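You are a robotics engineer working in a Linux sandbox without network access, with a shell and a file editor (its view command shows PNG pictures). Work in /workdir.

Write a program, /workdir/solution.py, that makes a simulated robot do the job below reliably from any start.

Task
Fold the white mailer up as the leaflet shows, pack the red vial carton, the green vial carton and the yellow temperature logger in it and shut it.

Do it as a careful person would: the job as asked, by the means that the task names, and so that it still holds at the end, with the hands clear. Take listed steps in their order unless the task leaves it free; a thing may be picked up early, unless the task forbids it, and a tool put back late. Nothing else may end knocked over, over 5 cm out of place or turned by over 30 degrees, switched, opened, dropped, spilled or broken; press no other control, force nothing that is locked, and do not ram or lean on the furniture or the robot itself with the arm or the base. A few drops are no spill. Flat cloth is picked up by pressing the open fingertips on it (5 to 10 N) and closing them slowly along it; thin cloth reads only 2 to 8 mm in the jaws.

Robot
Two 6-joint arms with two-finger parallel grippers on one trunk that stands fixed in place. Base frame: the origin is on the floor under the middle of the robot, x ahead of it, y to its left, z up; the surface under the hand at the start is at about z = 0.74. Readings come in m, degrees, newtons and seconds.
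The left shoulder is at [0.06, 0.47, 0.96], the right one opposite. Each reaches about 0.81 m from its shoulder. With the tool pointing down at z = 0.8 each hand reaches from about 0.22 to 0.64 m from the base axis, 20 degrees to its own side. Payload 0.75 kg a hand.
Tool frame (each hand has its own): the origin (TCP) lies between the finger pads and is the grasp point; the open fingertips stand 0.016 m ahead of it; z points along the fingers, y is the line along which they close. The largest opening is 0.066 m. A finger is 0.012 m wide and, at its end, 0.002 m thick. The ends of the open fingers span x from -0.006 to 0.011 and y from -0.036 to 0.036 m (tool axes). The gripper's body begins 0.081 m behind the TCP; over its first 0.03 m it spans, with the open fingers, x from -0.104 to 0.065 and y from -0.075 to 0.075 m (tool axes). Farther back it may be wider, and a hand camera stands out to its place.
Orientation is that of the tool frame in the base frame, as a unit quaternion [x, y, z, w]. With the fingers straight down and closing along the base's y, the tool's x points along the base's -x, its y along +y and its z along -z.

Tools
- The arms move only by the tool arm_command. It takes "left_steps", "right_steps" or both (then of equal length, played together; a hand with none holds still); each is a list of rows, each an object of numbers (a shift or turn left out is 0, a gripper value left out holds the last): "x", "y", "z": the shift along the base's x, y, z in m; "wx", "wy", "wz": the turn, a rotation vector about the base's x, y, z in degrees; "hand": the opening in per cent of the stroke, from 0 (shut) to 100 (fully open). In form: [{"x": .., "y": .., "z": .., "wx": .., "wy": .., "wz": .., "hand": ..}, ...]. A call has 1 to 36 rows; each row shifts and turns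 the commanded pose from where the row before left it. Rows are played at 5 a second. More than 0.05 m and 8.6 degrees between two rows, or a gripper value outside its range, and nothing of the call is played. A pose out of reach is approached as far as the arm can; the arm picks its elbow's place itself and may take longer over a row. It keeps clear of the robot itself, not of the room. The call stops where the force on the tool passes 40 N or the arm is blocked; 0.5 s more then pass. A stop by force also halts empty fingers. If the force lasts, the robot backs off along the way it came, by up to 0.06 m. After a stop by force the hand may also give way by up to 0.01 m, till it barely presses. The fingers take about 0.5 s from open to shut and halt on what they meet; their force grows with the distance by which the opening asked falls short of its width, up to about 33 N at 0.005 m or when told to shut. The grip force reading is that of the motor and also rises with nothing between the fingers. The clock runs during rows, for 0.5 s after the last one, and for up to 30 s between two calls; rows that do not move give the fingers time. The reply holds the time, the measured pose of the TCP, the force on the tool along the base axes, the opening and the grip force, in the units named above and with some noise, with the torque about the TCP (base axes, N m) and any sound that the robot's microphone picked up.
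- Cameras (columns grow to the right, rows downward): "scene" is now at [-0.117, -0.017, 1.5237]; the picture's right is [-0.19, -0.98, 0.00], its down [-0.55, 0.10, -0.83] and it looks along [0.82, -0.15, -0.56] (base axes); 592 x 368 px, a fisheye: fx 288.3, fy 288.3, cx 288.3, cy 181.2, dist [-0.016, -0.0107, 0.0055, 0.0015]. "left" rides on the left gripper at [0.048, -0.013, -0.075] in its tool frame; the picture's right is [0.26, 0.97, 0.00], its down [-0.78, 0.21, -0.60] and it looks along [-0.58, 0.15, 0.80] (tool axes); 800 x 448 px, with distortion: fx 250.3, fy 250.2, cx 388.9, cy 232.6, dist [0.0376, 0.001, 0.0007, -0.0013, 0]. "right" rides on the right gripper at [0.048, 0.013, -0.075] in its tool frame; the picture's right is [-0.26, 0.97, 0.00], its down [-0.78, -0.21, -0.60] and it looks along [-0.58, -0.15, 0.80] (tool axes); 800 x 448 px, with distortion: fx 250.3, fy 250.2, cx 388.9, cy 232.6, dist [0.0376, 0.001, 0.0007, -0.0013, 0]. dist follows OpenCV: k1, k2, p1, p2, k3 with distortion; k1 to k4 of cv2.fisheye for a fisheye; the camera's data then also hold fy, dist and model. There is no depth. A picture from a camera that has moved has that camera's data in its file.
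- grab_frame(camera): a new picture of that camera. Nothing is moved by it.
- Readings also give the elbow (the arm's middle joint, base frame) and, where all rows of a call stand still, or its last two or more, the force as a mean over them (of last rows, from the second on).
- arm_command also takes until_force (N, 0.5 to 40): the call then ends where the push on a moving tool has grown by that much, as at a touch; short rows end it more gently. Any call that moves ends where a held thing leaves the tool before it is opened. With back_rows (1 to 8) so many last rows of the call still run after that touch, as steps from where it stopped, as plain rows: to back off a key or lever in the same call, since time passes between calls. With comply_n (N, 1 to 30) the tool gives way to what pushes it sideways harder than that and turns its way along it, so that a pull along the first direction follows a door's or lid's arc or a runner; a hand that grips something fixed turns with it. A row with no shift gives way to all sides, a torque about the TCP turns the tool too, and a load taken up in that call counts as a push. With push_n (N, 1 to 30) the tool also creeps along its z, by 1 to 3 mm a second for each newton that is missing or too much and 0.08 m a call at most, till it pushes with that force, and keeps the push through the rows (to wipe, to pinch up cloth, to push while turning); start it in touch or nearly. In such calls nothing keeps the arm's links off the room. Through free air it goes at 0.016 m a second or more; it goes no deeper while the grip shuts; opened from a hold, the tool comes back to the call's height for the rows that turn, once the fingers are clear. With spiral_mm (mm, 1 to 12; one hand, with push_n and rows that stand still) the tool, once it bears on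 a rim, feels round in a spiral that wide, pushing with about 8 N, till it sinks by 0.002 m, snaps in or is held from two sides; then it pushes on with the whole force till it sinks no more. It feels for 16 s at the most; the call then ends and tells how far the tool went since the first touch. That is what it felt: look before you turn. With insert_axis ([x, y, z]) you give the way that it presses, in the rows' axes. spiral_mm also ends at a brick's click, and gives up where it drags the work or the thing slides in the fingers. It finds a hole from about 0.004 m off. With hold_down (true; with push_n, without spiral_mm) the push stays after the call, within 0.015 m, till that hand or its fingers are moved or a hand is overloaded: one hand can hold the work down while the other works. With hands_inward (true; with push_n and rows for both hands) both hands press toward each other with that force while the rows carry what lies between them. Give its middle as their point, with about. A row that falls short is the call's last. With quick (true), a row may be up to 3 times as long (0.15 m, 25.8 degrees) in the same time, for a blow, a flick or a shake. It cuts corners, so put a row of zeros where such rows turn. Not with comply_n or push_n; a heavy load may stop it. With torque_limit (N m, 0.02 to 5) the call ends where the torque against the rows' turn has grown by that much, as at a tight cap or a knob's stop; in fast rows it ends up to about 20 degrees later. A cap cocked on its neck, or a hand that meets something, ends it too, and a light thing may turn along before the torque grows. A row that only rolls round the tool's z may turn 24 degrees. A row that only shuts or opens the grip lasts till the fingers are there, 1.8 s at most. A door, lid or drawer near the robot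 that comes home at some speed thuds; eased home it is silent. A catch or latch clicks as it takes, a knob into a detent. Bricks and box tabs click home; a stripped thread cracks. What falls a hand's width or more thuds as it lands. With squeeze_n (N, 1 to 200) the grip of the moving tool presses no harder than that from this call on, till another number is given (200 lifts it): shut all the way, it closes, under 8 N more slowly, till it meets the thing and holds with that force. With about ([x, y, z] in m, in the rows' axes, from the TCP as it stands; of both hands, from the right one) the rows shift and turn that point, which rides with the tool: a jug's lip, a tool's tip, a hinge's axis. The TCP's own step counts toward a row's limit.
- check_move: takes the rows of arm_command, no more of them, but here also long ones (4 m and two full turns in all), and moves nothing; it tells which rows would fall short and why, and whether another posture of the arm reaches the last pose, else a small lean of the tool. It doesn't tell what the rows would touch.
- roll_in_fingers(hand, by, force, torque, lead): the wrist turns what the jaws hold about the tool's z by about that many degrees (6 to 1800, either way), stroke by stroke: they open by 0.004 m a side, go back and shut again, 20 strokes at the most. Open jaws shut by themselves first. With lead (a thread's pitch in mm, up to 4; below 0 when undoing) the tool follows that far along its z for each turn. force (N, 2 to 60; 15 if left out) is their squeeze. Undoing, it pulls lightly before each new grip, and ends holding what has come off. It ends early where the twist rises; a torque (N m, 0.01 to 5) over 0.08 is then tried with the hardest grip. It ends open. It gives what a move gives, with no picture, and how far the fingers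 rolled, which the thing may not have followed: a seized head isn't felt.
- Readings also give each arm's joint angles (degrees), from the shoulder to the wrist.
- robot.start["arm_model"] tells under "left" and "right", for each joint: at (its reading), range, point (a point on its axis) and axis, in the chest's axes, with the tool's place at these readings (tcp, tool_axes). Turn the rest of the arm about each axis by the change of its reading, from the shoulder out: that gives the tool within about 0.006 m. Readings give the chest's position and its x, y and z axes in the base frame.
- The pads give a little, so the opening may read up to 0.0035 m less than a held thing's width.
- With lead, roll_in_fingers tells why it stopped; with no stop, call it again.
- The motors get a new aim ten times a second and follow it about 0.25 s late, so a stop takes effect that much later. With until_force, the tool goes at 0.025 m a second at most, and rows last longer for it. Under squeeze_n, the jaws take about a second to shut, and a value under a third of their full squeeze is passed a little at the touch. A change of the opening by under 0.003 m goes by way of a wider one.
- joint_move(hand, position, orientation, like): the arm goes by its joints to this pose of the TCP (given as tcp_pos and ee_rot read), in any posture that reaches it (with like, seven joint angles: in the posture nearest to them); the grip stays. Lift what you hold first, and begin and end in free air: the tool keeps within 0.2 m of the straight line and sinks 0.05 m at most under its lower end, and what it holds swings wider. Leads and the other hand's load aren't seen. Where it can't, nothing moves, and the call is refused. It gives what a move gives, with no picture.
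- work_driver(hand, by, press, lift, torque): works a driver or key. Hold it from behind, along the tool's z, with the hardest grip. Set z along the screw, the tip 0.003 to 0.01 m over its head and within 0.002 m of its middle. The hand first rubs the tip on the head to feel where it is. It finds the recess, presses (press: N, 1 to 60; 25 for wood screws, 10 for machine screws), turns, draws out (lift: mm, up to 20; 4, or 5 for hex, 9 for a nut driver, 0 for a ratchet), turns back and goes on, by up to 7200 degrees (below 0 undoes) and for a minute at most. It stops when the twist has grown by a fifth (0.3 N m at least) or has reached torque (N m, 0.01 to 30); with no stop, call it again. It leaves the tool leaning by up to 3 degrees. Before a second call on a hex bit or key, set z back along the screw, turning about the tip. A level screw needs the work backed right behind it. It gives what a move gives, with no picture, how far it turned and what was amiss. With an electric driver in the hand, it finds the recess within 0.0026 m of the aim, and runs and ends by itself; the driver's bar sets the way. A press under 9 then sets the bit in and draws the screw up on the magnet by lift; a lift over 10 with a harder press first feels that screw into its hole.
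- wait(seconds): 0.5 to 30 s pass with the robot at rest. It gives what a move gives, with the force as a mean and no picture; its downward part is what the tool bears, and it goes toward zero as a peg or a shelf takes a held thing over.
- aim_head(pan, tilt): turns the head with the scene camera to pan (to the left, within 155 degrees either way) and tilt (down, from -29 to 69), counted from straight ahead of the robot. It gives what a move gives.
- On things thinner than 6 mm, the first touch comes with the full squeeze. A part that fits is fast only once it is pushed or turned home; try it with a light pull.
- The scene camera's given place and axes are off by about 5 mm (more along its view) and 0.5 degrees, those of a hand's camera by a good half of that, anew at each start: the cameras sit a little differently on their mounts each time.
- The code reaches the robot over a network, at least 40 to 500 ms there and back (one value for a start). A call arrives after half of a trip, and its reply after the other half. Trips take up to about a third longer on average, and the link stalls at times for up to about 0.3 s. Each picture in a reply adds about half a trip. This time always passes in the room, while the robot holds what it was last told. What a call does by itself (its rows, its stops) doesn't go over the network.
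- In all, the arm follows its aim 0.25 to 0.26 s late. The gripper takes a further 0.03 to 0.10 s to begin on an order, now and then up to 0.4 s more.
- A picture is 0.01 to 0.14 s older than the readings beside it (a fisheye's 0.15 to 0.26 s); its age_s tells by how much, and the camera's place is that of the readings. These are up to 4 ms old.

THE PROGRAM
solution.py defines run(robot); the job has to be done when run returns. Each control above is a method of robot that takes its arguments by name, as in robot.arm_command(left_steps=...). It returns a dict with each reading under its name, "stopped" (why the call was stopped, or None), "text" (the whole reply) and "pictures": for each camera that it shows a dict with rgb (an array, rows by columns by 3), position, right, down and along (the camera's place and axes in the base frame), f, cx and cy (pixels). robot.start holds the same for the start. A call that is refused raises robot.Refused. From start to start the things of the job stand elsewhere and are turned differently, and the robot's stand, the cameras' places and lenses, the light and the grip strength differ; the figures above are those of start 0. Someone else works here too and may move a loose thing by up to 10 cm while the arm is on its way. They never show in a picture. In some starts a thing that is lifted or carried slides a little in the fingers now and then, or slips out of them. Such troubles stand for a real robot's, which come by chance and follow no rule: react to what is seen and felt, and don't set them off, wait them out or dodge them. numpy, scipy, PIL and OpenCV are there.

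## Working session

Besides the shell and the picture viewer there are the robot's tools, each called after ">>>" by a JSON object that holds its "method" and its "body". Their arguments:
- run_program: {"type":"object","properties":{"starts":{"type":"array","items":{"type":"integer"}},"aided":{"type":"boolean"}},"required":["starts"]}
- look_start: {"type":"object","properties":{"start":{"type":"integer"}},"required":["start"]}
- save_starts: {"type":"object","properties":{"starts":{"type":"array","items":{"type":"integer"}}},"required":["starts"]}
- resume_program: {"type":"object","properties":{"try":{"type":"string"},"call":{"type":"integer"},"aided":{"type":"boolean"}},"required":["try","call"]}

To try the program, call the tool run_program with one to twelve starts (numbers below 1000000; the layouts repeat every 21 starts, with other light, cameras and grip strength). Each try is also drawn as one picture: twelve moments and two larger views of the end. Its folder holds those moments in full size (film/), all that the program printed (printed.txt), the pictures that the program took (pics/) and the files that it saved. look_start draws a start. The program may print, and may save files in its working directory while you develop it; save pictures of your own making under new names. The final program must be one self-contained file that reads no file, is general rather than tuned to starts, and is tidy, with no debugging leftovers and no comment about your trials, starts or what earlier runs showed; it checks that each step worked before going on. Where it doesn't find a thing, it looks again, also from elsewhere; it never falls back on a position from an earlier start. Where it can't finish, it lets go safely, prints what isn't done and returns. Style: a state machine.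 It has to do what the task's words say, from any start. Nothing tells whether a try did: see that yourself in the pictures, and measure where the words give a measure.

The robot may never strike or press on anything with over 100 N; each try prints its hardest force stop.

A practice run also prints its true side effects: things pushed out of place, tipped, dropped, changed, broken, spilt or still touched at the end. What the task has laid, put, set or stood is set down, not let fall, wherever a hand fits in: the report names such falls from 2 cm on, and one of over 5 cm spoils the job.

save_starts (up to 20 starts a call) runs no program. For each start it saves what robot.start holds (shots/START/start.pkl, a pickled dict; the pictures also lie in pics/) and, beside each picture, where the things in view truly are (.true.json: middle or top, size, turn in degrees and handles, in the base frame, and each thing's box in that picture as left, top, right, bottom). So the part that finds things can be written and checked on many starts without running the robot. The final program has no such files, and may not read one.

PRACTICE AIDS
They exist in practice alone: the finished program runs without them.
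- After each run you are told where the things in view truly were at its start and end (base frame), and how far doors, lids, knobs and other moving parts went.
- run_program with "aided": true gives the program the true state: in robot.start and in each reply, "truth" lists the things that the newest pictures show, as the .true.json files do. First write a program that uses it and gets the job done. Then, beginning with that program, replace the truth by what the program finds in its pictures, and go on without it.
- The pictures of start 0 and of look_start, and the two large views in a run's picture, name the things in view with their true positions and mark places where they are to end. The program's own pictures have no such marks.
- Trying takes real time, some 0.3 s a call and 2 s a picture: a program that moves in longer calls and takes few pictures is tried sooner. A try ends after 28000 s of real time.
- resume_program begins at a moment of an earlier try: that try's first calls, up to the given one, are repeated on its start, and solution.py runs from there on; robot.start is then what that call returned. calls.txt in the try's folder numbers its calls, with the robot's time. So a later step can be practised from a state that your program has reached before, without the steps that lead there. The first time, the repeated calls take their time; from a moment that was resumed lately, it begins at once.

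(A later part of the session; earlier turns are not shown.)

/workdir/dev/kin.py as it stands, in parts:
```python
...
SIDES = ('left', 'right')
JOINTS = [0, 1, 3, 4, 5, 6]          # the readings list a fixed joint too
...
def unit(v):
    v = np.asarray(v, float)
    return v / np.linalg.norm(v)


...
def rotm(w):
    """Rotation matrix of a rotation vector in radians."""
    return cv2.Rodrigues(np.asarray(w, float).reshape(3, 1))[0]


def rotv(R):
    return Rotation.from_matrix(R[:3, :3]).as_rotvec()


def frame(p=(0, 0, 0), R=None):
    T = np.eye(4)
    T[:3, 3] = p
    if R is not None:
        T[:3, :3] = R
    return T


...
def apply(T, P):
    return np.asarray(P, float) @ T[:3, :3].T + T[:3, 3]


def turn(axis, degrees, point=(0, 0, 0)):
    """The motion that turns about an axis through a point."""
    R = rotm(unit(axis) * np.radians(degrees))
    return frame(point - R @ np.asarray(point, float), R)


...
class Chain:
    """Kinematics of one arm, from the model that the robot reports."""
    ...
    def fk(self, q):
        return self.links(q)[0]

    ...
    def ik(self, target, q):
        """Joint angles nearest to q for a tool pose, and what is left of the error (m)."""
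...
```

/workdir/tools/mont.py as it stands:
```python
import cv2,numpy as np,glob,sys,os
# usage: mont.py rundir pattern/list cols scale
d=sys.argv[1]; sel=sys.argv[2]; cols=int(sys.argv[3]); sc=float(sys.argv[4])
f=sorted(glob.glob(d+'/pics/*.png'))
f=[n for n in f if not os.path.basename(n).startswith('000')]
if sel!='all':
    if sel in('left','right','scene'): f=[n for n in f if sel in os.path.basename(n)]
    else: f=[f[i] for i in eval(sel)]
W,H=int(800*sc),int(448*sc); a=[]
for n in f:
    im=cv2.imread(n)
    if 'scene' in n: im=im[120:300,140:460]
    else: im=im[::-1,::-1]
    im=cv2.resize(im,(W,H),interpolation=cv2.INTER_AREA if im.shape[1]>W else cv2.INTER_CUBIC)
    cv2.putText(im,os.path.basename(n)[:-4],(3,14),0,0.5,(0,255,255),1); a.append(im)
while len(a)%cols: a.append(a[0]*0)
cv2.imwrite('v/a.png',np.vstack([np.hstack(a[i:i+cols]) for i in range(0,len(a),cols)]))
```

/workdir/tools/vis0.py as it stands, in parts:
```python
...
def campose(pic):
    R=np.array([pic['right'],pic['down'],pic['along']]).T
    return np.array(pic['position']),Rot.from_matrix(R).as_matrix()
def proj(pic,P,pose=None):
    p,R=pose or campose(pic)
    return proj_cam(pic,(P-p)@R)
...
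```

View /workdir/v/a.png

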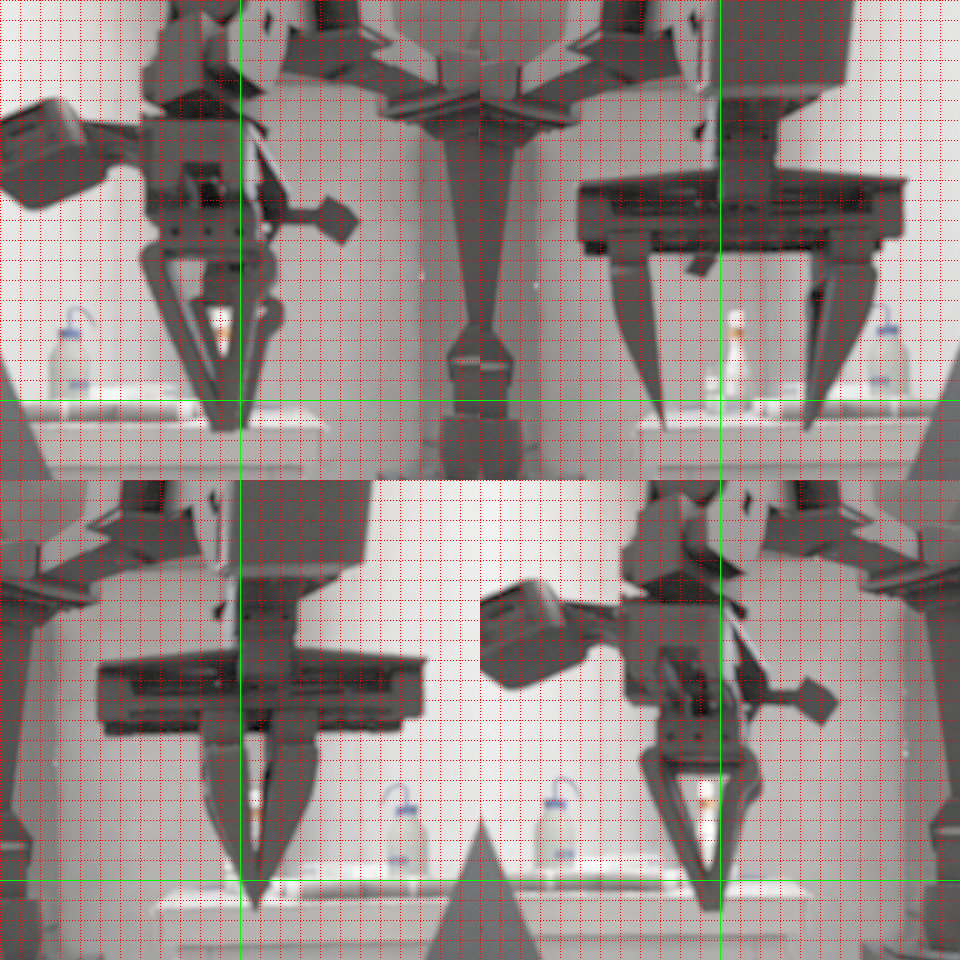

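```bash
cd /workdir
cat > dev/e3.py <<'E'
import pickle
def run(robot):
    st=robot.start; rng=np.random.default_rng(0); out=[]
    ch={h:Chain(st['arm_model'][h],frame(st['chest position'])) for h in SIDES}
    T={};q={}
    for h,s in (('left',1),('right',-1)):
        T[h]=frame([0.3,s*0.16,0.90],turn([1,0,0],-s*20)[:3,:3]@np.diag([-1.,1,-1]))
        r=robot.joint_move(hand=h,position=list(T[h][:3,3]),orientation=list(Rotation.from_matrix(T[h][:3,:3]).as_quat()))
        q[h]=ch[h].ik(T[h],np.radians(np.array(r[h+'_joint angles'])[JOINTS]))[0]
    q0=dict(q)
    for i in range(40):
        rows={}; amp=[5,5,1,2][i%4]; n=[3,10][(i//4)%2]; rec={}
        for h in SIDES:
            qn=(q0[h] if amp==5 else q[h])+np.radians(rng.uniform(-amp,amp,6))*[1,1,1.5,2,2,2]*(1 if amp==5 else 0.6)
            rows[h+'_steps']=[]
            for k in range(n):
                Tn=ch[h].fk(q[h]+(qn-q[h])*(k+1)/n); d=Tn[:3,3]-T[h][:3,3]; w=np.degrees(rotv(Tn[:3,:3]@T[h][:3,:3].T)); T[h]=Tn
                rows[h+'_steps'].append(dict(x=d[0],y=d[1],z=d[2],wx=w[0],wy=w[1],wz=w[2]))
            rec[h]=(qn-q[h],qn); q[h]=qn
        r=robot.arm_command(quick=True,**rows)
        r2=robot.wait(seconds=1.0)
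        for h in SIDES:
            m=[ch[h].ik(frame(x[h+'_tcp_pos'],Rotation.from_quat(x[h+'_ee_rot']).as_matrix()),q[h])[0] for x in (r,r2)]
            out.append((h,n,*rec[h],*m,np.radians(np.array(r2[h+'_joint angles'])[JOINTS])))
    pickle.dump(out,open('log.pkl','wb'))
E
cat dev/kin.py dev/e3.py > solution.py
```

```text
(no output)
```

>>> {"method": "run_program", "body": {"starts": [0,1]}}

```text
start 0: the program ran to its end; ended at 145 s after 82 calls; force stops 0; side effects: none; picture: runs/007_start0/film.png
truly, at the start (base frame, m): white mailer middle [0.323, -0.028, 0.741], turned -106.0 degrees; red vial carton middle [0.319, 0.277, 0.756], turned -115.0 degrees; white mailer inside top [0.327, -0.029, 0.743], turned -106.0 degrees; green vial carton middle [0.436, 0.258, 0.756], turned -93.0 degrees; yellow temperature logger middle [0.35, -0.436, 0.749], turned -130.0 degrees; white mailer left wall top middle [0.367, 0.126, 0.741], turned to 0.0 degrees (shut 90.0, open 0.0); white mailer left outer wall middle [0.358, 0.092, 0.741], turned to -0.0 degrees (shut 90.0, open 0.0); white mailer left front ear middle [0.274, 0.105, 0.741], turned to -0.0 degrees (shut 90.0, open 0.0); white mailer left inner wall middle [0.377, 0.159, 0.741], turned to 0.0 degrees (shut 90.0, open 0.0); white mailer right back ear middle [0.372, -0.16, 0.741], turned to 0.0 degrees (shut 90.0, open 0.0); white mailer right outer wall middle [0.288, -0.148, 0.741], turned to -0.0 degrees (shut 90.0, open 0.0); white mailer right wall top middle [0.278, -0.181, 0.741], turned to 0.0 degrees (shut 90.0, open 0.0); white mailer left back ear middle [0.435, 0.058, 0.741], turned to 0.0 degrees (shut 90.0, open 0.0); white mailer right inner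 wall middle [0.269, -0.214, 0.741], turned to 0.0 degrees (shut 90.0, open 0.0); white mailer back wall middle [0.405, -0.051, 0.741], turned to -0.0 degrees (shut 90.0, open 0.0); white mailer front wall middle [0.241, -0.004, 0.741], turned to 0.0 degrees (shut 90.0, open 0.0)
truly, at the end (base frame, m): white mailer middle [0.323, -0.028, 0.741], turned -106.0 degrees; red vial carton middle [0.319, 0.277, 0.756], turned -115.0 degrees; white mailer inside top [0.327, -0.029, 0.743], turned -106.0 degrees; green vial carton middle [0.436, 0.258, 0.756], turned -93.0 degrees; yellow temperature logger middle [0.35, -0.436, 0.749], turned -130.0 degrees; white mailer right wall top middle [0.278, -0.181, 0.741], turned to 0.0 degrees (shut 90.0, open 0.0); white mailer right inner wall middle [0.269, -0.214, 0.741], turned to 0.0 degrees (shut 90.0, open 0.0); white mailer right outer wall middle [0.288, -0.148, 0.741], turned to -0.0 degrees (shut 90.0, open 0.0); white mailer right back ear middle [0.372, -0.16, 0.741], turned to 0.0 degrees (shut 90.0, open 0.0); white mailer right front ear middle [0.21, -0.113, 0.741], turned to -0.0 degrees (shut 90.0, open 0.0); white mailer left front ear middle [0.274, 0.105, 0.741], turned to -0.0 degrees (shut 90.0, open 0.0); white mailer left wall top middle [0.367, 0.126, 0.741], turned to 0.0 degrees (shut 90.0, open 0.0); white mailer left inner wall middle [0.377, 0.159, 0.741], turned to 0.0 degrees (shut 90.0, open 0.0); white mailer left outer wall middle [0.358, 0.092, 0.741], turned to -0.0 degrees (shut 90.0, open 0.0); white mailer left back ear middle [0.435, 0.058, 0.741], turned to 0.0 degrees (shut 90.0, open 0.0); white mailer right lid wing middle [0.456, -0.176, 0.741], turned to 0.0 degrees (shut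 90.0, open 0.0)
truly, parts that move: white mailer left wall top turns from 90 (shut) to 0 (open) degrees: 0 at the start, 0 to 0 on the way, 0 at the end; white mailer left outer wall turns from 90 (shut) to 0 (open) degrees: -0 at the start, -0 to -0 on the way, -0 at the end; white mailer left front ear turns from 90 (shut) to 0 (open) degrees: -0 at the start, -0 to -0 on the way, -0 at the end; white mailer left inner wall turns from 90 (shut) to 0 (open) degrees: 0 at the start, 0 to 0 on the way, 0 at the end; white mailer right back ear turns from 90 (shut) to 0 (open) degrees: 0 at the start, 0 to 0 on the way, 0 at the end; white mailer right outer wall turns from 90 (shut) to 0 (open) degrees: -0 at the start, -0 to -0 on the way, -0 at the end; white mailer right wall top turns from 90 (shut) to 0 (open) degrees: 0 at the start, 0 to 0 on the way, 0 at the end; white mailer left back ear turns from 90 (shut) to 0 (open) degrees: 0 at the start, 0 to 0 on the way, 0 at the end

start 1: the program ran to its end; ended at 151 s after 82 calls; force stops 0; side effects: none; picture: runs/007_start1/film.png
truly, at the start (base frame, m): white mailer middle [0.314, -0.061, 0.741], turned -99.0 degrees; red vial carton middle [0.312, 0.287, 0.756], turned -81.0 degrees; white mailer inside top [0.318, -0.062, 0.743], turned -99.0 degrees; green vial carton middle [0.515, 0.235, 0.756], turned -79.0 degrees; yellow temperature logger middle [0.285, -0.377, 0.749], turned -92.0 degrees; white mailer left wall top middle [0.34, 0.097, 0.741], turned to 0.0 degrees (shut 90.0, open 0.0); white mailer left inner wall middle [0.345, 0.131, 0.741], turned to 0.0 degrees (shut 90.0, open 0.0); white mailer left outer wall middle [0.334, 0.062, 0.741], turned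 to -0.0 degrees (shut 90.0, open 0.0); white mailer right back ear middle [0.379, -0.187, 0.741], turned to 0.0 degrees (shut 90.0, open 0.0); white mailer left front ear middle [0.249, 0.065, 0.741], turned to -0.0 degrees (shut 90.0, open 0.0); white mailer left back ear middle [0.415, 0.038, 0.741], turned to 0.0 degrees (shut 90.0, open 0.0); white mailer right lid wing middle [0.465, -0.192, 0.741], turned to 0.0 degrees (shut 90.0, open 0.0); white mailer right outer wall middle [0.294, -0.184, 0.741], turned to -0.0 degrees (shut 90.0, open 0.0); white mailer right wall top middle [0.288, -0.219, 0.741], turned to 0.0 degrees (shut 90.0, open 0.0); white mailer right inner wall middle [0.283, -0.253, 0.741], turned to 0.0 degrees (shut 90.0, open 0.0); white mailer back wall middle [0.399, -0.075, 0.741], turned to -0.0 degrees (shut 90.0, open 0.0)
truly, at the end (base frame, m): white mailer middle [0.314, -0.061, 0.741], turned -99.0 degrees; red vial carton middle [0.312, 0.287, 0.756], turned -81.0 degrees; white mailer inside top [0.318, -0.062, 0.743], turned -99.0 degrees; green vial carton middle [0.515, 0.235, 0.756], turned -79.0 degrees; yellow temperature logger middle [0.285, -0.377, 0.749], turned -92.0 degrees; white mailer right outer wall middle [0.294, -0.184, 0.741], turned to -0.0 degrees (shut 90.0, open 0.0); white mailer right wall top middle [0.288, -0.219, 0.741], turned to 0.0 degrees (shut 90.0, open 0.0); white mailer right inner wall middle [0.283, -0.253, 0.741], turned to 0.0 degrees (shut 90.0, open 0.0); white mailer right front ear middle [0.213, -0.16, 0.741], turned to -0.0 degrees (shut 90.0, open 0.0); white mailer left inner wall middle [0.345, 0.131, 0.741], turned to 0.0 degrees (shut 90.0, open 0.0); white mailer right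 back ear middle [0.379, -0.187, 0.741], turned to 0.0 degrees (shut 90.0, open 0.0); white mailer left wall top middle [0.34, 0.097, 0.741], turned to 0.0 degrees (shut 90.0, open 0.0); white mailer left outer wall middle [0.334, 0.062, 0.741], turned to -0.0 degrees (shut 90.0, open 0.0); white mailer left front ear middle [0.249, 0.065, 0.741], turned to -0.0 degrees (shut 90.0, open 0.0); white mailer front wall middle [0.23, -0.047, 0.741], turned to 0.0 degrees (shut 90.0, open 0.0); white mailer back wall middle [0.399, -0.075, 0.741], turned to -0.0 degrees (shut 90.0, open 0.0)
truly, parts that move: white mailer left wall top turns from 90 (shut) to 0 (open) degrees: 0 at the start, 0 to 0 on the way, 0 at the end; white mailer left inner wall turns from 90 (shut) to 0 (open) degrees: 0 at the start, 0 to 0 on the way, 0 at the end; white mailer left outer wall turns from 90 (shut) to 0 (open) degrees: -0 at the start, -0 to -0 on the way, -0 at the end; white mailer right back ear turns from 90 (shut) to 0 (open) degrees: 0 at the start, 0 to 0 on the way, 0 at the end; white mailer left front ear turns from 90 (shut) to 0 (open) degrees: -0 at the start, -0 to -0 on the way, -0 at the end; white mailer left back ear turns from 90 (shut) to 0 (open) degrees: 0 at the start, 0 to 0 on the way, 0 at the end; white mailer right lid wing turns from 90 (shut) to 0 (open) degrees: 0 at the start, 0 to 0 on the way, 0 at the end; white mailer right outer wall turns from 90 (shut) to 0 (open) degrees: -0 at the start, -0 to -0 on the way, -0 at the end
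```

```bash
cd /workdir; cat > tools/fric.py <<'E'
import sys,pickle; sys.path.insert(0,'dev')
from kin import *
np.set_printoptions(suppress=True,precision=2,linewidth=200)
im=np.full((800,1500,3),255,np.uint8); row=0
for s in (0,1):
  L=pickle.load(open(f'runs/007_start{s}/log.pkl','rb'))
  for h in SIDES:
    l=[x for x in L if x[0]==h]; n=np.array([x[1] for x in l]); d,qc,m1,m2,qj=[np.degrees([x[k] for x in l]) for k in range(2,7)]
    e=qc-m2
    print(s,h,'creep',np.abs(m2-m1).mean(0),'ik-read',(m2-qj).mean(0))
    for j in range(6):
        x0,y0=j*250+125,row*200+100
        for g in (-1,0,1): cv2.line(im,(x0-120,y0-g*50),(x0+120,y0-g*50),(200,200,200))
        cv2.line(im,(x0,y0-95),(x0,y0+95),(200,200,200))
        for k in range(len(l)): cv2.circle(im,(int(x0+np.clip(d[k,j],-8,8)*15),int(y0-e[k,j]*50)),2,(255,0,0) if n[k]==3 else (0,0,255),-1)
    row+=1
cv2.imwrite('v/a.png',im)
E
python3 tools/fric.py
```

```text
0 left creep [0.05 0.05 0.09 0.15 0.09 0.13] ik-read [ 0.    0.02 -0.    0.02 -0.02 -0.02]
0 right creep [0.05 0.06 0.12 0.13 0.14 0.14] ik-read [-0.01  0.02  0.02  0.03 -0.02 -0.02]
1 left creep [0.04 0.05 0.09 0.08 0.08 0.08] ik-read [-0.03 -0.    0.01  0.    0.01 -0.01]
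1 right creep [0.05 0.05 0.1  0.09 0.07 0.11] ik-read [ 0.01  0.01 -0.04 -0.02  0.01  0.05]
```

View /workdir/v/a.png

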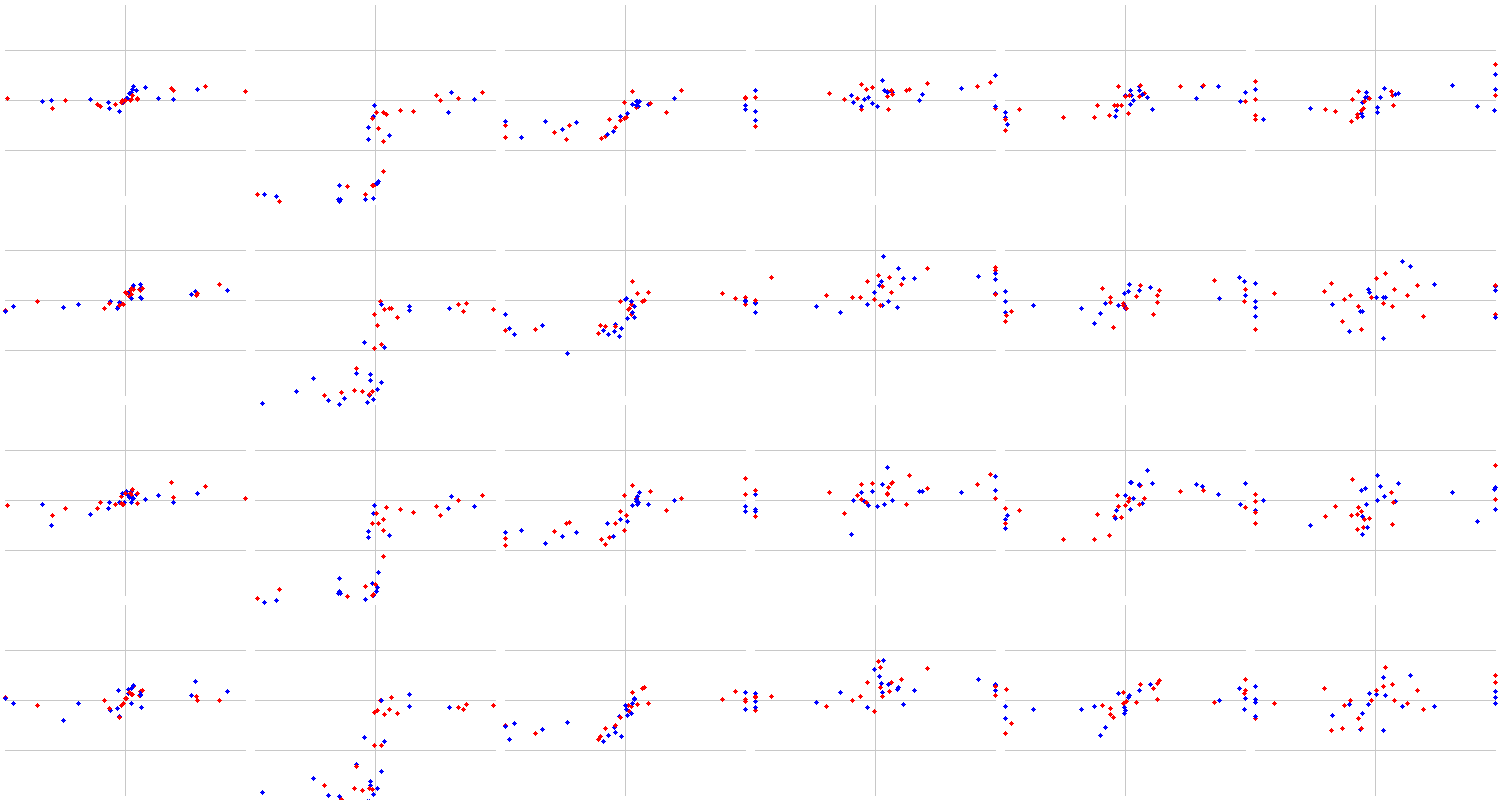

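```bash
cd /workdir; cat > tools/tips.py <<'E'
import sys,pickle; sys.path.insert(0,'tools')
from vis0 import *
ims=[]
for s in range(21):
    st=pickle.load(open(f'shots/{s}/start.pkl','rb'))
    for h in ('left','right'):
        pic=st['pictures'][h]; p,R=campose(pic); Rt=Rot.from_quat(st[h+'_ee_rot']).as_matrix(); tp=np.array(st[h+'_tcp_pos'])
        if s<4: print(s,h,Rt.T@(p-tp),(Rt.T@R)[:,2],pic['f'],pic['cx'],pic['cy'],pic['dist'],st[h+'_gripper_width'],pic['rgb'].shape)
        if s<6:
          for sg in (-1,1):
            res=0.0002; Z,X=np.meshgrid(np.arange(-.03,.026,res),np.arange(-.02,.024,res),indexing='ij')
            G=np.stack([X,0*X+sg*0.034,Z],-1)@Rt.T+tp
            m=proj(pic,G).astype(np.float32); im=cv2.remap(pic['rgb'],m[...,0],m[...,1],cv2.INTER_CUBIC)
            im=(255*(im/255.)**0.5).astype(np.uint8); im[::50,::3]=(255,0,0); im[::3,::50]=(255,0,0); im[230,::2]=(0,255,0)
            ims.append(im)
cv2.imwrite('v/a.png',np.vstack([np.hstack(ims[k::4]) for k in range(4)])[...,::-1])
E
python3 tools/tips.py
```

```text
0 left [ 0.0469 -0.0118 -0.0747] [-0.5756  0.1537  0.8032] 250.3 388.9 232.6 [ 0.0376  0.001   0.0007 -0.0013  0.    ] 0.0659 (448, 800, 3)
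0 right [ 0.048   0.0123 -0.0757] [-0.5771 -0.1526  0.8023] 250.3 388.9 232.6 [ 0.0376  0.001   0.0007 -0.0013  0.    ] 0.0659 (448, 800, 3)
1 left [ 0.0473 -0.0137 -0.0749] [-0.5759  0.1564  0.8025] 250.3 388.9 232.6 [ 0.0376  0.001   0.0007 -0.0013  0.    ] 0.0661 (448, 800, 3)
1 right [ 0.0484  0.0128 -0.0757] [-0.5767 -0.1512  0.8028] 250.3 388.9 232.6 [ 0.0376  0.001   0.0007 -0.0013  0.    ] 0.0659 (448, 800, 3)
2 left [ 0.048  -0.0118 -0.0748] [-0.5784  0.1521  0.8014] 250.3 388.9 232.6 [ 0.0376  0.001   0.0007 -0.0013  0.    ] 0.066 (448, 800, 3)
2 right [ 0.0482  0.0127 -0.0753] [-0.577  -0.1546  0.802 ] 250.3 388.9 232.6 [ 0.0376  0.001   0.0007 -0.0013  0.    ] 0.0661 (448, 800, 3)
3 left [ 0.0475 -0.0113 -0.0746] [-0.5767  0.1539  0.8023] 250.3 388.9 232.6 [ 0.0376  0.001   0.0007 -0.0013  0.    ] 0.0661 (448, 800, 3)
3 right [ 0.0476  0.0127 -0.0762] [-0.5768 -0.1532  0.8024] 250.3 388.9 232.6 [ 0.0376  0.001   0.0007 -0.0013  0.    ] 0.0658 (448, 800, 3)
```

View /workdir/v/a.png

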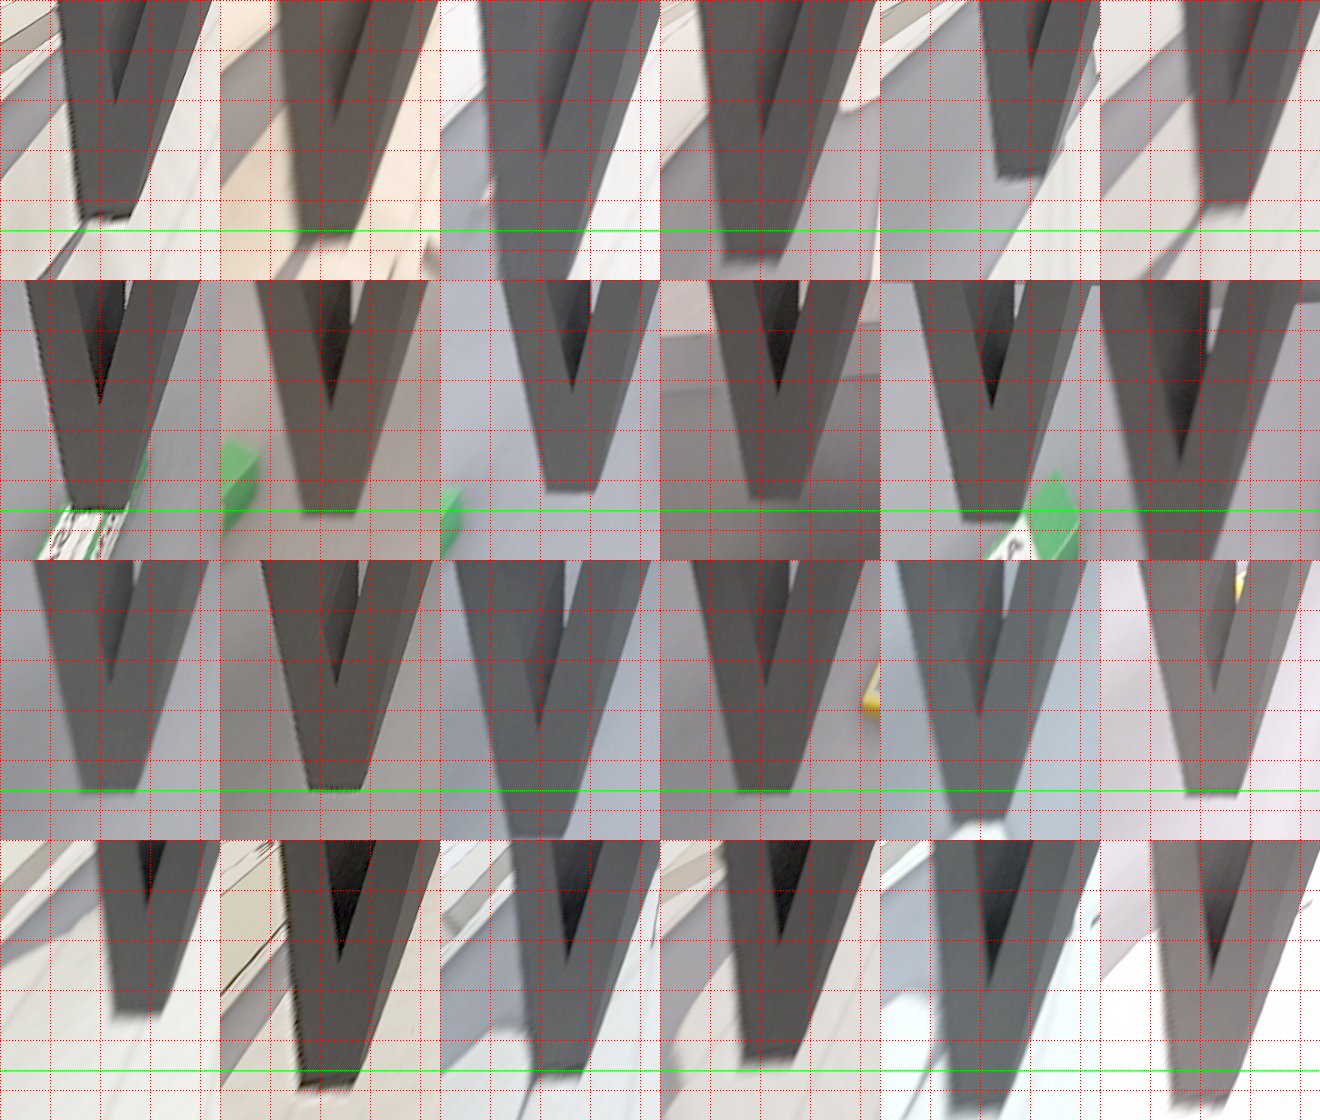

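```bash
cd /workdir; cat > dev/view.py <<'E'


# ---------------------------------------------------------------- pictures

class View:
    """One picture with its lens and the camera pose that the robot reported."""

    def __init__(self, pic):
        self.rgb = np.asarray(pic['rgb'])
        self.height, self.width = self.rgb.shape[:2]
        axes = np.array([pic['right'], pic['down'], pic['along']], float).T
        self.reported = frame(pic['position'], Rotation.from_matrix(axes).as_matrix())
        self.pose = self.reported
        self.focal = np.array([pic['f'], pic.get('fy', pic['f'])], float)
        self.centre = np.array([pic['cx'], pic['cy']], float)
        self.dist = np.r_[pic.get('dist', []), np.zeros(5)][:5]
        self.fisheye = pic.get('model') == 'fisheye'
        self.pale = gaussian_filter(self.rgb.min(2).astype(np.float32), 0.7)
        self.bright = gaussian_filter(self.rgb.max(2).astype(np.float32), 0.7)

    def pixels(self, X):
        """Pixels of points given in the camera's frame."""
        z = np.maximum(X[..., 2], 1e-3)
        x, y, k = X[..., 0] / z, X[..., 1] / z, self.dist
        r2 = x * x + y * y
        if self.fisheye:
            r = np.sqrt(r2) + 1e-12
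            t = np.arctan(r)
            s = t * (1 + k[0] * t ** 2 + k[1] * t ** 4 + k[2] * t ** 6 + k[3] * t ** 8) / r
            xd, yd = x * s, y * s
        else:
            r2 = np.minimum(r2, 20)
            s = 1 + k[0] * r2 + k[1] * r2 ** 2 + k[4] * r2 ** 3
            xd = x * s + 2 * k[2] * x * y + k[3] * (r2 + 2 * x * x)
            yd = y * s + k[2] * (r2 + 2 * y * y) + 2 * k[3] * x * y
        return np.stack([xd, yd], -1) * self.focal + self.centre

    def project(self, P):
        return self.pixels(apply(inv(self.pose), P))

    def inside(self, px, margin=3):
        return ((px[..., 0] > margin) & (px[..., 0] < self.width - 1 - margin)
                & (px[..., 1] > margin) & (px[..., 1] < self.height - 1 - margin))

    def rays(self, px):
        """Base-frame directions of pixels."""
        px = np.asarray(px, float).reshape(-1, 1, 2)
        K = np.array([[self.focal[0], 0, self.centre[0]], [0, self.focal[1], self.centre[1]], [0, 0, 1]])
        if self.fisheye:
            xy = cv2.fisheye.undistortPoints(px, K, self.dist[:4].copy())
        else:
            xy = cv2.undistortPoints(px, K, self.dist)
        return np.c_[xy.reshape(-1, 2), np.ones(len(px))] @ self.pose[:3, :3].T

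    def on_plane(self, px, z):
        d = self.rays(px)
        return self.pose[:3, 3] + d * ((z - self.pose[2, 3]) / np.minimum(d[:, 2], -1e-3))[:, None]

    def sample(self, image, px):
        return map_coordinates(image, [px[..., 1], px[..., 0]], order=1, mode='nearest')

    def normals(self, X, tangent, outward):
        """Pixels of edge points (camera frame) and the edges' outward normals in the picture."""
        px = self.pixels(X)
        t = self.pixels(X + 1e-3 * tangent) - px
        n = np.c_[t[:, 1], -t[:, 0]] / (np.linalg.norm(t, axis=1)[:, None] + 1e-9)
        side = ((self.pixels(X + 1e-3 * outward) - px) * n).sum(1)
        return px, n * np.where(side < 0, -1, 1)[:, None]

    def find_steps(self, image, px, n, reach, least, floor=None):
        """Along each normal, the strongest fall of the image (not to below floor): offsets, and which were found."""
        s = np.arange(-reach - 2, reach + 2.1, 0.5)
        line = self.sample(image, px[:, None] + n[:, None] * s[None, :, None])
        fall = line[:, :-4] - line[:, 4:]
        if floor is not None:
            fall = np.where(np.c_[line[:, 8:], np.repeat(line[:, -1:], 4, 1)] > floor, fall, 0)
        k = np.clip(np.argmax(fall, 1), 1, fall.shape[1] - 2)
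        i = np.arange(len(k))
        bend = fall[i, k - 1] - 2 * fall[i, k] + fall[i, k + 1]
        fine = 0.25 * (fall[i, k - 1] - fall[i, k + 1]) / np.where(bend < -1e-6, bend, -1e9)
        offset = s[2:-2][k] + np.clip(fine, -0.5, 0.5)
        return offset, (fall[i, k] > least) & (np.abs(offset) < reach) & self.inside(px)


def sample_edges(segments, spacing):
    """Points, tangents and outward normals along (start, end, outward) segments."""
    P, T, N = [], [], []
    for a, b, out in segments:
        a, b = np.asarray(a, float), np.asarray(b, float)
        n = max(1, int(np.linalg.norm(b - a) / spacing))
        for t in (np.arange(n) + 0.5) / n:
            P.append(a + t * (b - a))
            T.append(unit(b - a))
            N.append(out)
    return np.array(P), np.array(T), np.array(N, float)


def nudged(T, d):
    """A pose shifted by d[:3] and turned by d[3:] about its own origin, along the outer axes."""
    return frame(T[:3, 3] + d[:3], rotm(d[3:]) @ T[:3, :3])


def fit_camera(view, pose, edges, image, reaches, sigma, least, floor=None):
    """Camera pose (in the edges' frame) that lays the model's edges on the picture's.

    Returns the pose, its information matrix, and the number of edge points that agree."""
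    P, T, N = edges
    start, prior = pose, np.diag(1 / np.repeat(sigma, 3) ** 2)
    for reach in reaches:
        R = pose[:3, :3]
        X = apply(inv(pose), P)
        px, n = view.normals(X, T @ R, N @ R)
        offset, ok = view.find_steps(image, px, n, reach, least, floor)
        ok &= X[:, 2] > 0.02
        goal, n, Q = (px + n * offset[:, None])[ok], n[ok], P[ok]

        def misses(camera):
            return ((view.pixels(apply(inv(camera), Q)) - goal) * n).sum(1)

        for _ in range(4):
            r = misses(pose)
            J = np.stack([(misses(nudged(pose, d)) - r) / 1e-5 for d in np.eye(6) * 1e-5], 1)
            scale = 0.2 * reach + 0.1
            w = 1 / (scale ** 2 + r ** 2)
            info = J.T @ (J * w[:, None])
            away = np.r_[pose[:3, 3] - start[:3, 3], rotv(pose @ inv(start))]
            pose = nudged(pose, -np.linalg.solve(info + prior, J.T @ (w * r) + prior @ away))
    return pose, info, int((np.abs(misses(pose)) < 0.8).sum())


def finger_edges(width, shape=None):
    """The outline of both fingertips as the hand's own camera sees it, in the tool frame."""
    far0, far1, near0, near1, pad, back, rise = FINGER if shape is None else shape
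    segments = []
    for s in (-1, 1):
        y = width / 2
        segments += [((far0, s * (y + rise), 0.015), (far1, s * (y + pad), -0.012), (-1, 0, 0)),
                     ((near0, s * (y + rise + 0.002), 0.015), (near1, s * (y + back), -0.012), (1, s, 0))]
        segments += [((far0 + 0.002, s * (y + rise), 0.016), (near0 - 0.002, s * (y + rise), 0.016), (0, 0, 1))] * 3
    return sample_edges(segments, 0.0015)


FINGER = (-0.005, -0.0115, 0.0055, 0.0115, 0.001, 0.012, 0.0)


def fit_mount(view, mount, width, shape=None):
    """Where the camera sits on its hand, from the fingertips in its picture."""
    edges = P, T, N = finger_edges(width, shape)
    dark = -np.log(view.bright + 10)
    steps = np.arange(-0.009, 0.0091, 0.001)
    trials = np.stack(np.meshgrid(steps, steps, steps[::2]), -1).reshape(-1, 3)
    R = mount[:3, :3]
    X = apply(inv(mount), P)
    n = view.normals(X, T @ R, N @ R)[1]
    px = view.pixels(X[None] - trials[:, None])
    score = np.clip(view.sample(dark, px - 2 * n) - view.sample(dark, px + 2 * n), -0.3, 0.5).mean(1)
    guess = mount @ frame(trials[np.argmax(score)])
    image = -np.minimum(view.bright, 140)
    return fit_camera(view, guess, edges, image, (5, 3, 2), (0.005, np.radians(0.02)), 4)
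E
cat > tools/common.py <<'E'
import sys,pickle,json,os
for f in open('/workdir/dev/parts.txt').read().split(): exec(compile(open(f'/workdir/dev/{f}.py').read(),f,'exec'))
np.set_printoptions(suppress=True,precision=2,linewidth=200)
E
echo kin view > dev/parts.txt
cat > tools/tips.py <<'E'
exec(open('tools/common.py').read())
from scipy.optimize import minimize
D=[]
for s in range(21):
    st=pickle.load(open(f'shots/{s}/start.pkl','rb'))
    for h in SIDES:
        v=View(st['pictures'][h]); T=frame(st[h+'_tcp_pos'],Rotation.from_quat(st[h+'_ee_rot']).as_matrix())
        D.append([v,inv(T)@v.reported,st[h+'_gripper_width']])
from scipy.optimize import least_squares
shape=np.array(FINGER)
for it in range(3):
    F=[fit_mount(v,m,w,shape) for v,m,w in D]
    d=np.array([f[0][:3,3]-x[1][:3,3] for f,x in zip(F,D)])*1e3
    print([f[2] for f in F]); print('mean L',d[::2].mean(0),'R',d[1::2].mean(0),'sd',d.std(0),'start0',d[:2].ravel())
    M=[]
    def E(w,sh):
        far0, far1, near0, near1, pad, back, rise=sh; out=[]
        P0=finger_edges(w,shape)[0]; return P0+sum((finger_edges(w,shape+np.eye(7)[k]*1e-7)[0]-P0)*1e7*(sh[k]-shape[k]) for k in range(7))
    A=[];b=[];n0=len(D)
    for i,((v,m,w),f) in enumerate(zip(D,F)):
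        P,T,N=finger_edges(w,shape); R=f[0][:3,:3]; X=apply(inv(f[0]),P); px,n=v.normals(X,T@R,N@R)
        off,ok=v.find_steps(-np.minimum(v.bright,140),px,n,3,4)
        g=lambda Q:((v.pixels(apply(inv(f[0]),Q))-px)*n).sum(1)*1e4
        J=np.zeros((len(P),7+3*n0))
        for k in range(7): J[:,k]=g(E(w,shape+np.eye(7)[k]*1e-4))
        for k in range(3): J[:,7+3*i+k]=-g(P+np.eye(3)[k]*1e-4)
        wt=ok/np.sqrt(1+off**2); A.append(J*wt[:,None]); b.append(off*wt)
    A.append(np.c_[np.zeros((3*n0,7)),np.eye(3*n0)]/0.002); b.append(-d.ravel()/1e3/0.002)
    A.append(np.c_[np.zeros((3,7)),np.tile(np.eye(3),n0)][:1]*1e4); b.append(-d.sum(0)[:1]*1e1)
    A.append(np.c_[np.eye(7),np.zeros((7,3*n0))]/0.001); b.append(np.zeros(7))
    x=np.linalg.lstsq(np.vstack(A),np.concatenate(b),rcond=None)[0]; shape=shape+x[:7]; print(shape*1e3)
E
python3 tools/tips.py
```

```text
[95, 98, 76, 93, 92, 97, 87, 84, 91, 83, 92, 83, 88, 91, 86, 91, 95, 96, 93, 98, 94, 96, 83, 87, 94, 92, 83, 94, 90, 89, 85, 87, 66, 88, 96, 91, 77, 84, 85, 75, 94, 98]
mean L [-3.6   1.07  0.6 ] R [-3.15 -1.21  1.18] sd [1.88 1.94 3.05] start0 [-0.98  0.92  3.36 -4.62 -2.53  6.53]
[ -1.98 -10.86   8.38  14.26   2.53  12.65   0.37]
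[100, 100, 78, 100, 100, 99, 94, 100, 99, 94, 100, 100, 96, 100, 94, 100, 98, 100, 100, 100, 100, 99, 98, 100, 100, 100, 95, 100, 100, 97, 100, 100, 83, 97, 100, 98, 96, 100, 98, 82, 100, 100]
mean L [-0.23  0.83 -0.59] R [ 0.23 -0.97 -0.05] sd [1.92 1.83 3.1 ] start0 [ 2.42  0.7   2.16 -1.26 -2.31  5.36]
[ -1.77 -11.08   8.52  14.42   2.62  12.46   0.24]
[100, 100, 81, 100, 100, 98, 94, 100, 100, 94, 100, 100, 92, 100, 95, 100, 98, 100, 100, 100, 100, 99, 100, 100, 97, 100, 95, 100, 100, 97, 100, 100, 88, 96, 100, 99, 96, 100, 98, 84, 100, 100]
mean L [-0.23  0.85 -0.27] R [ 0.23 -1.    0.26] sd [1.91 1.84 3.09] start0 [ 2.4   0.73  2.48 -1.26 -2.34  5.66]
[ -1.76 -11.13   8.52  14.43   2.65  12.42   0.23]
```

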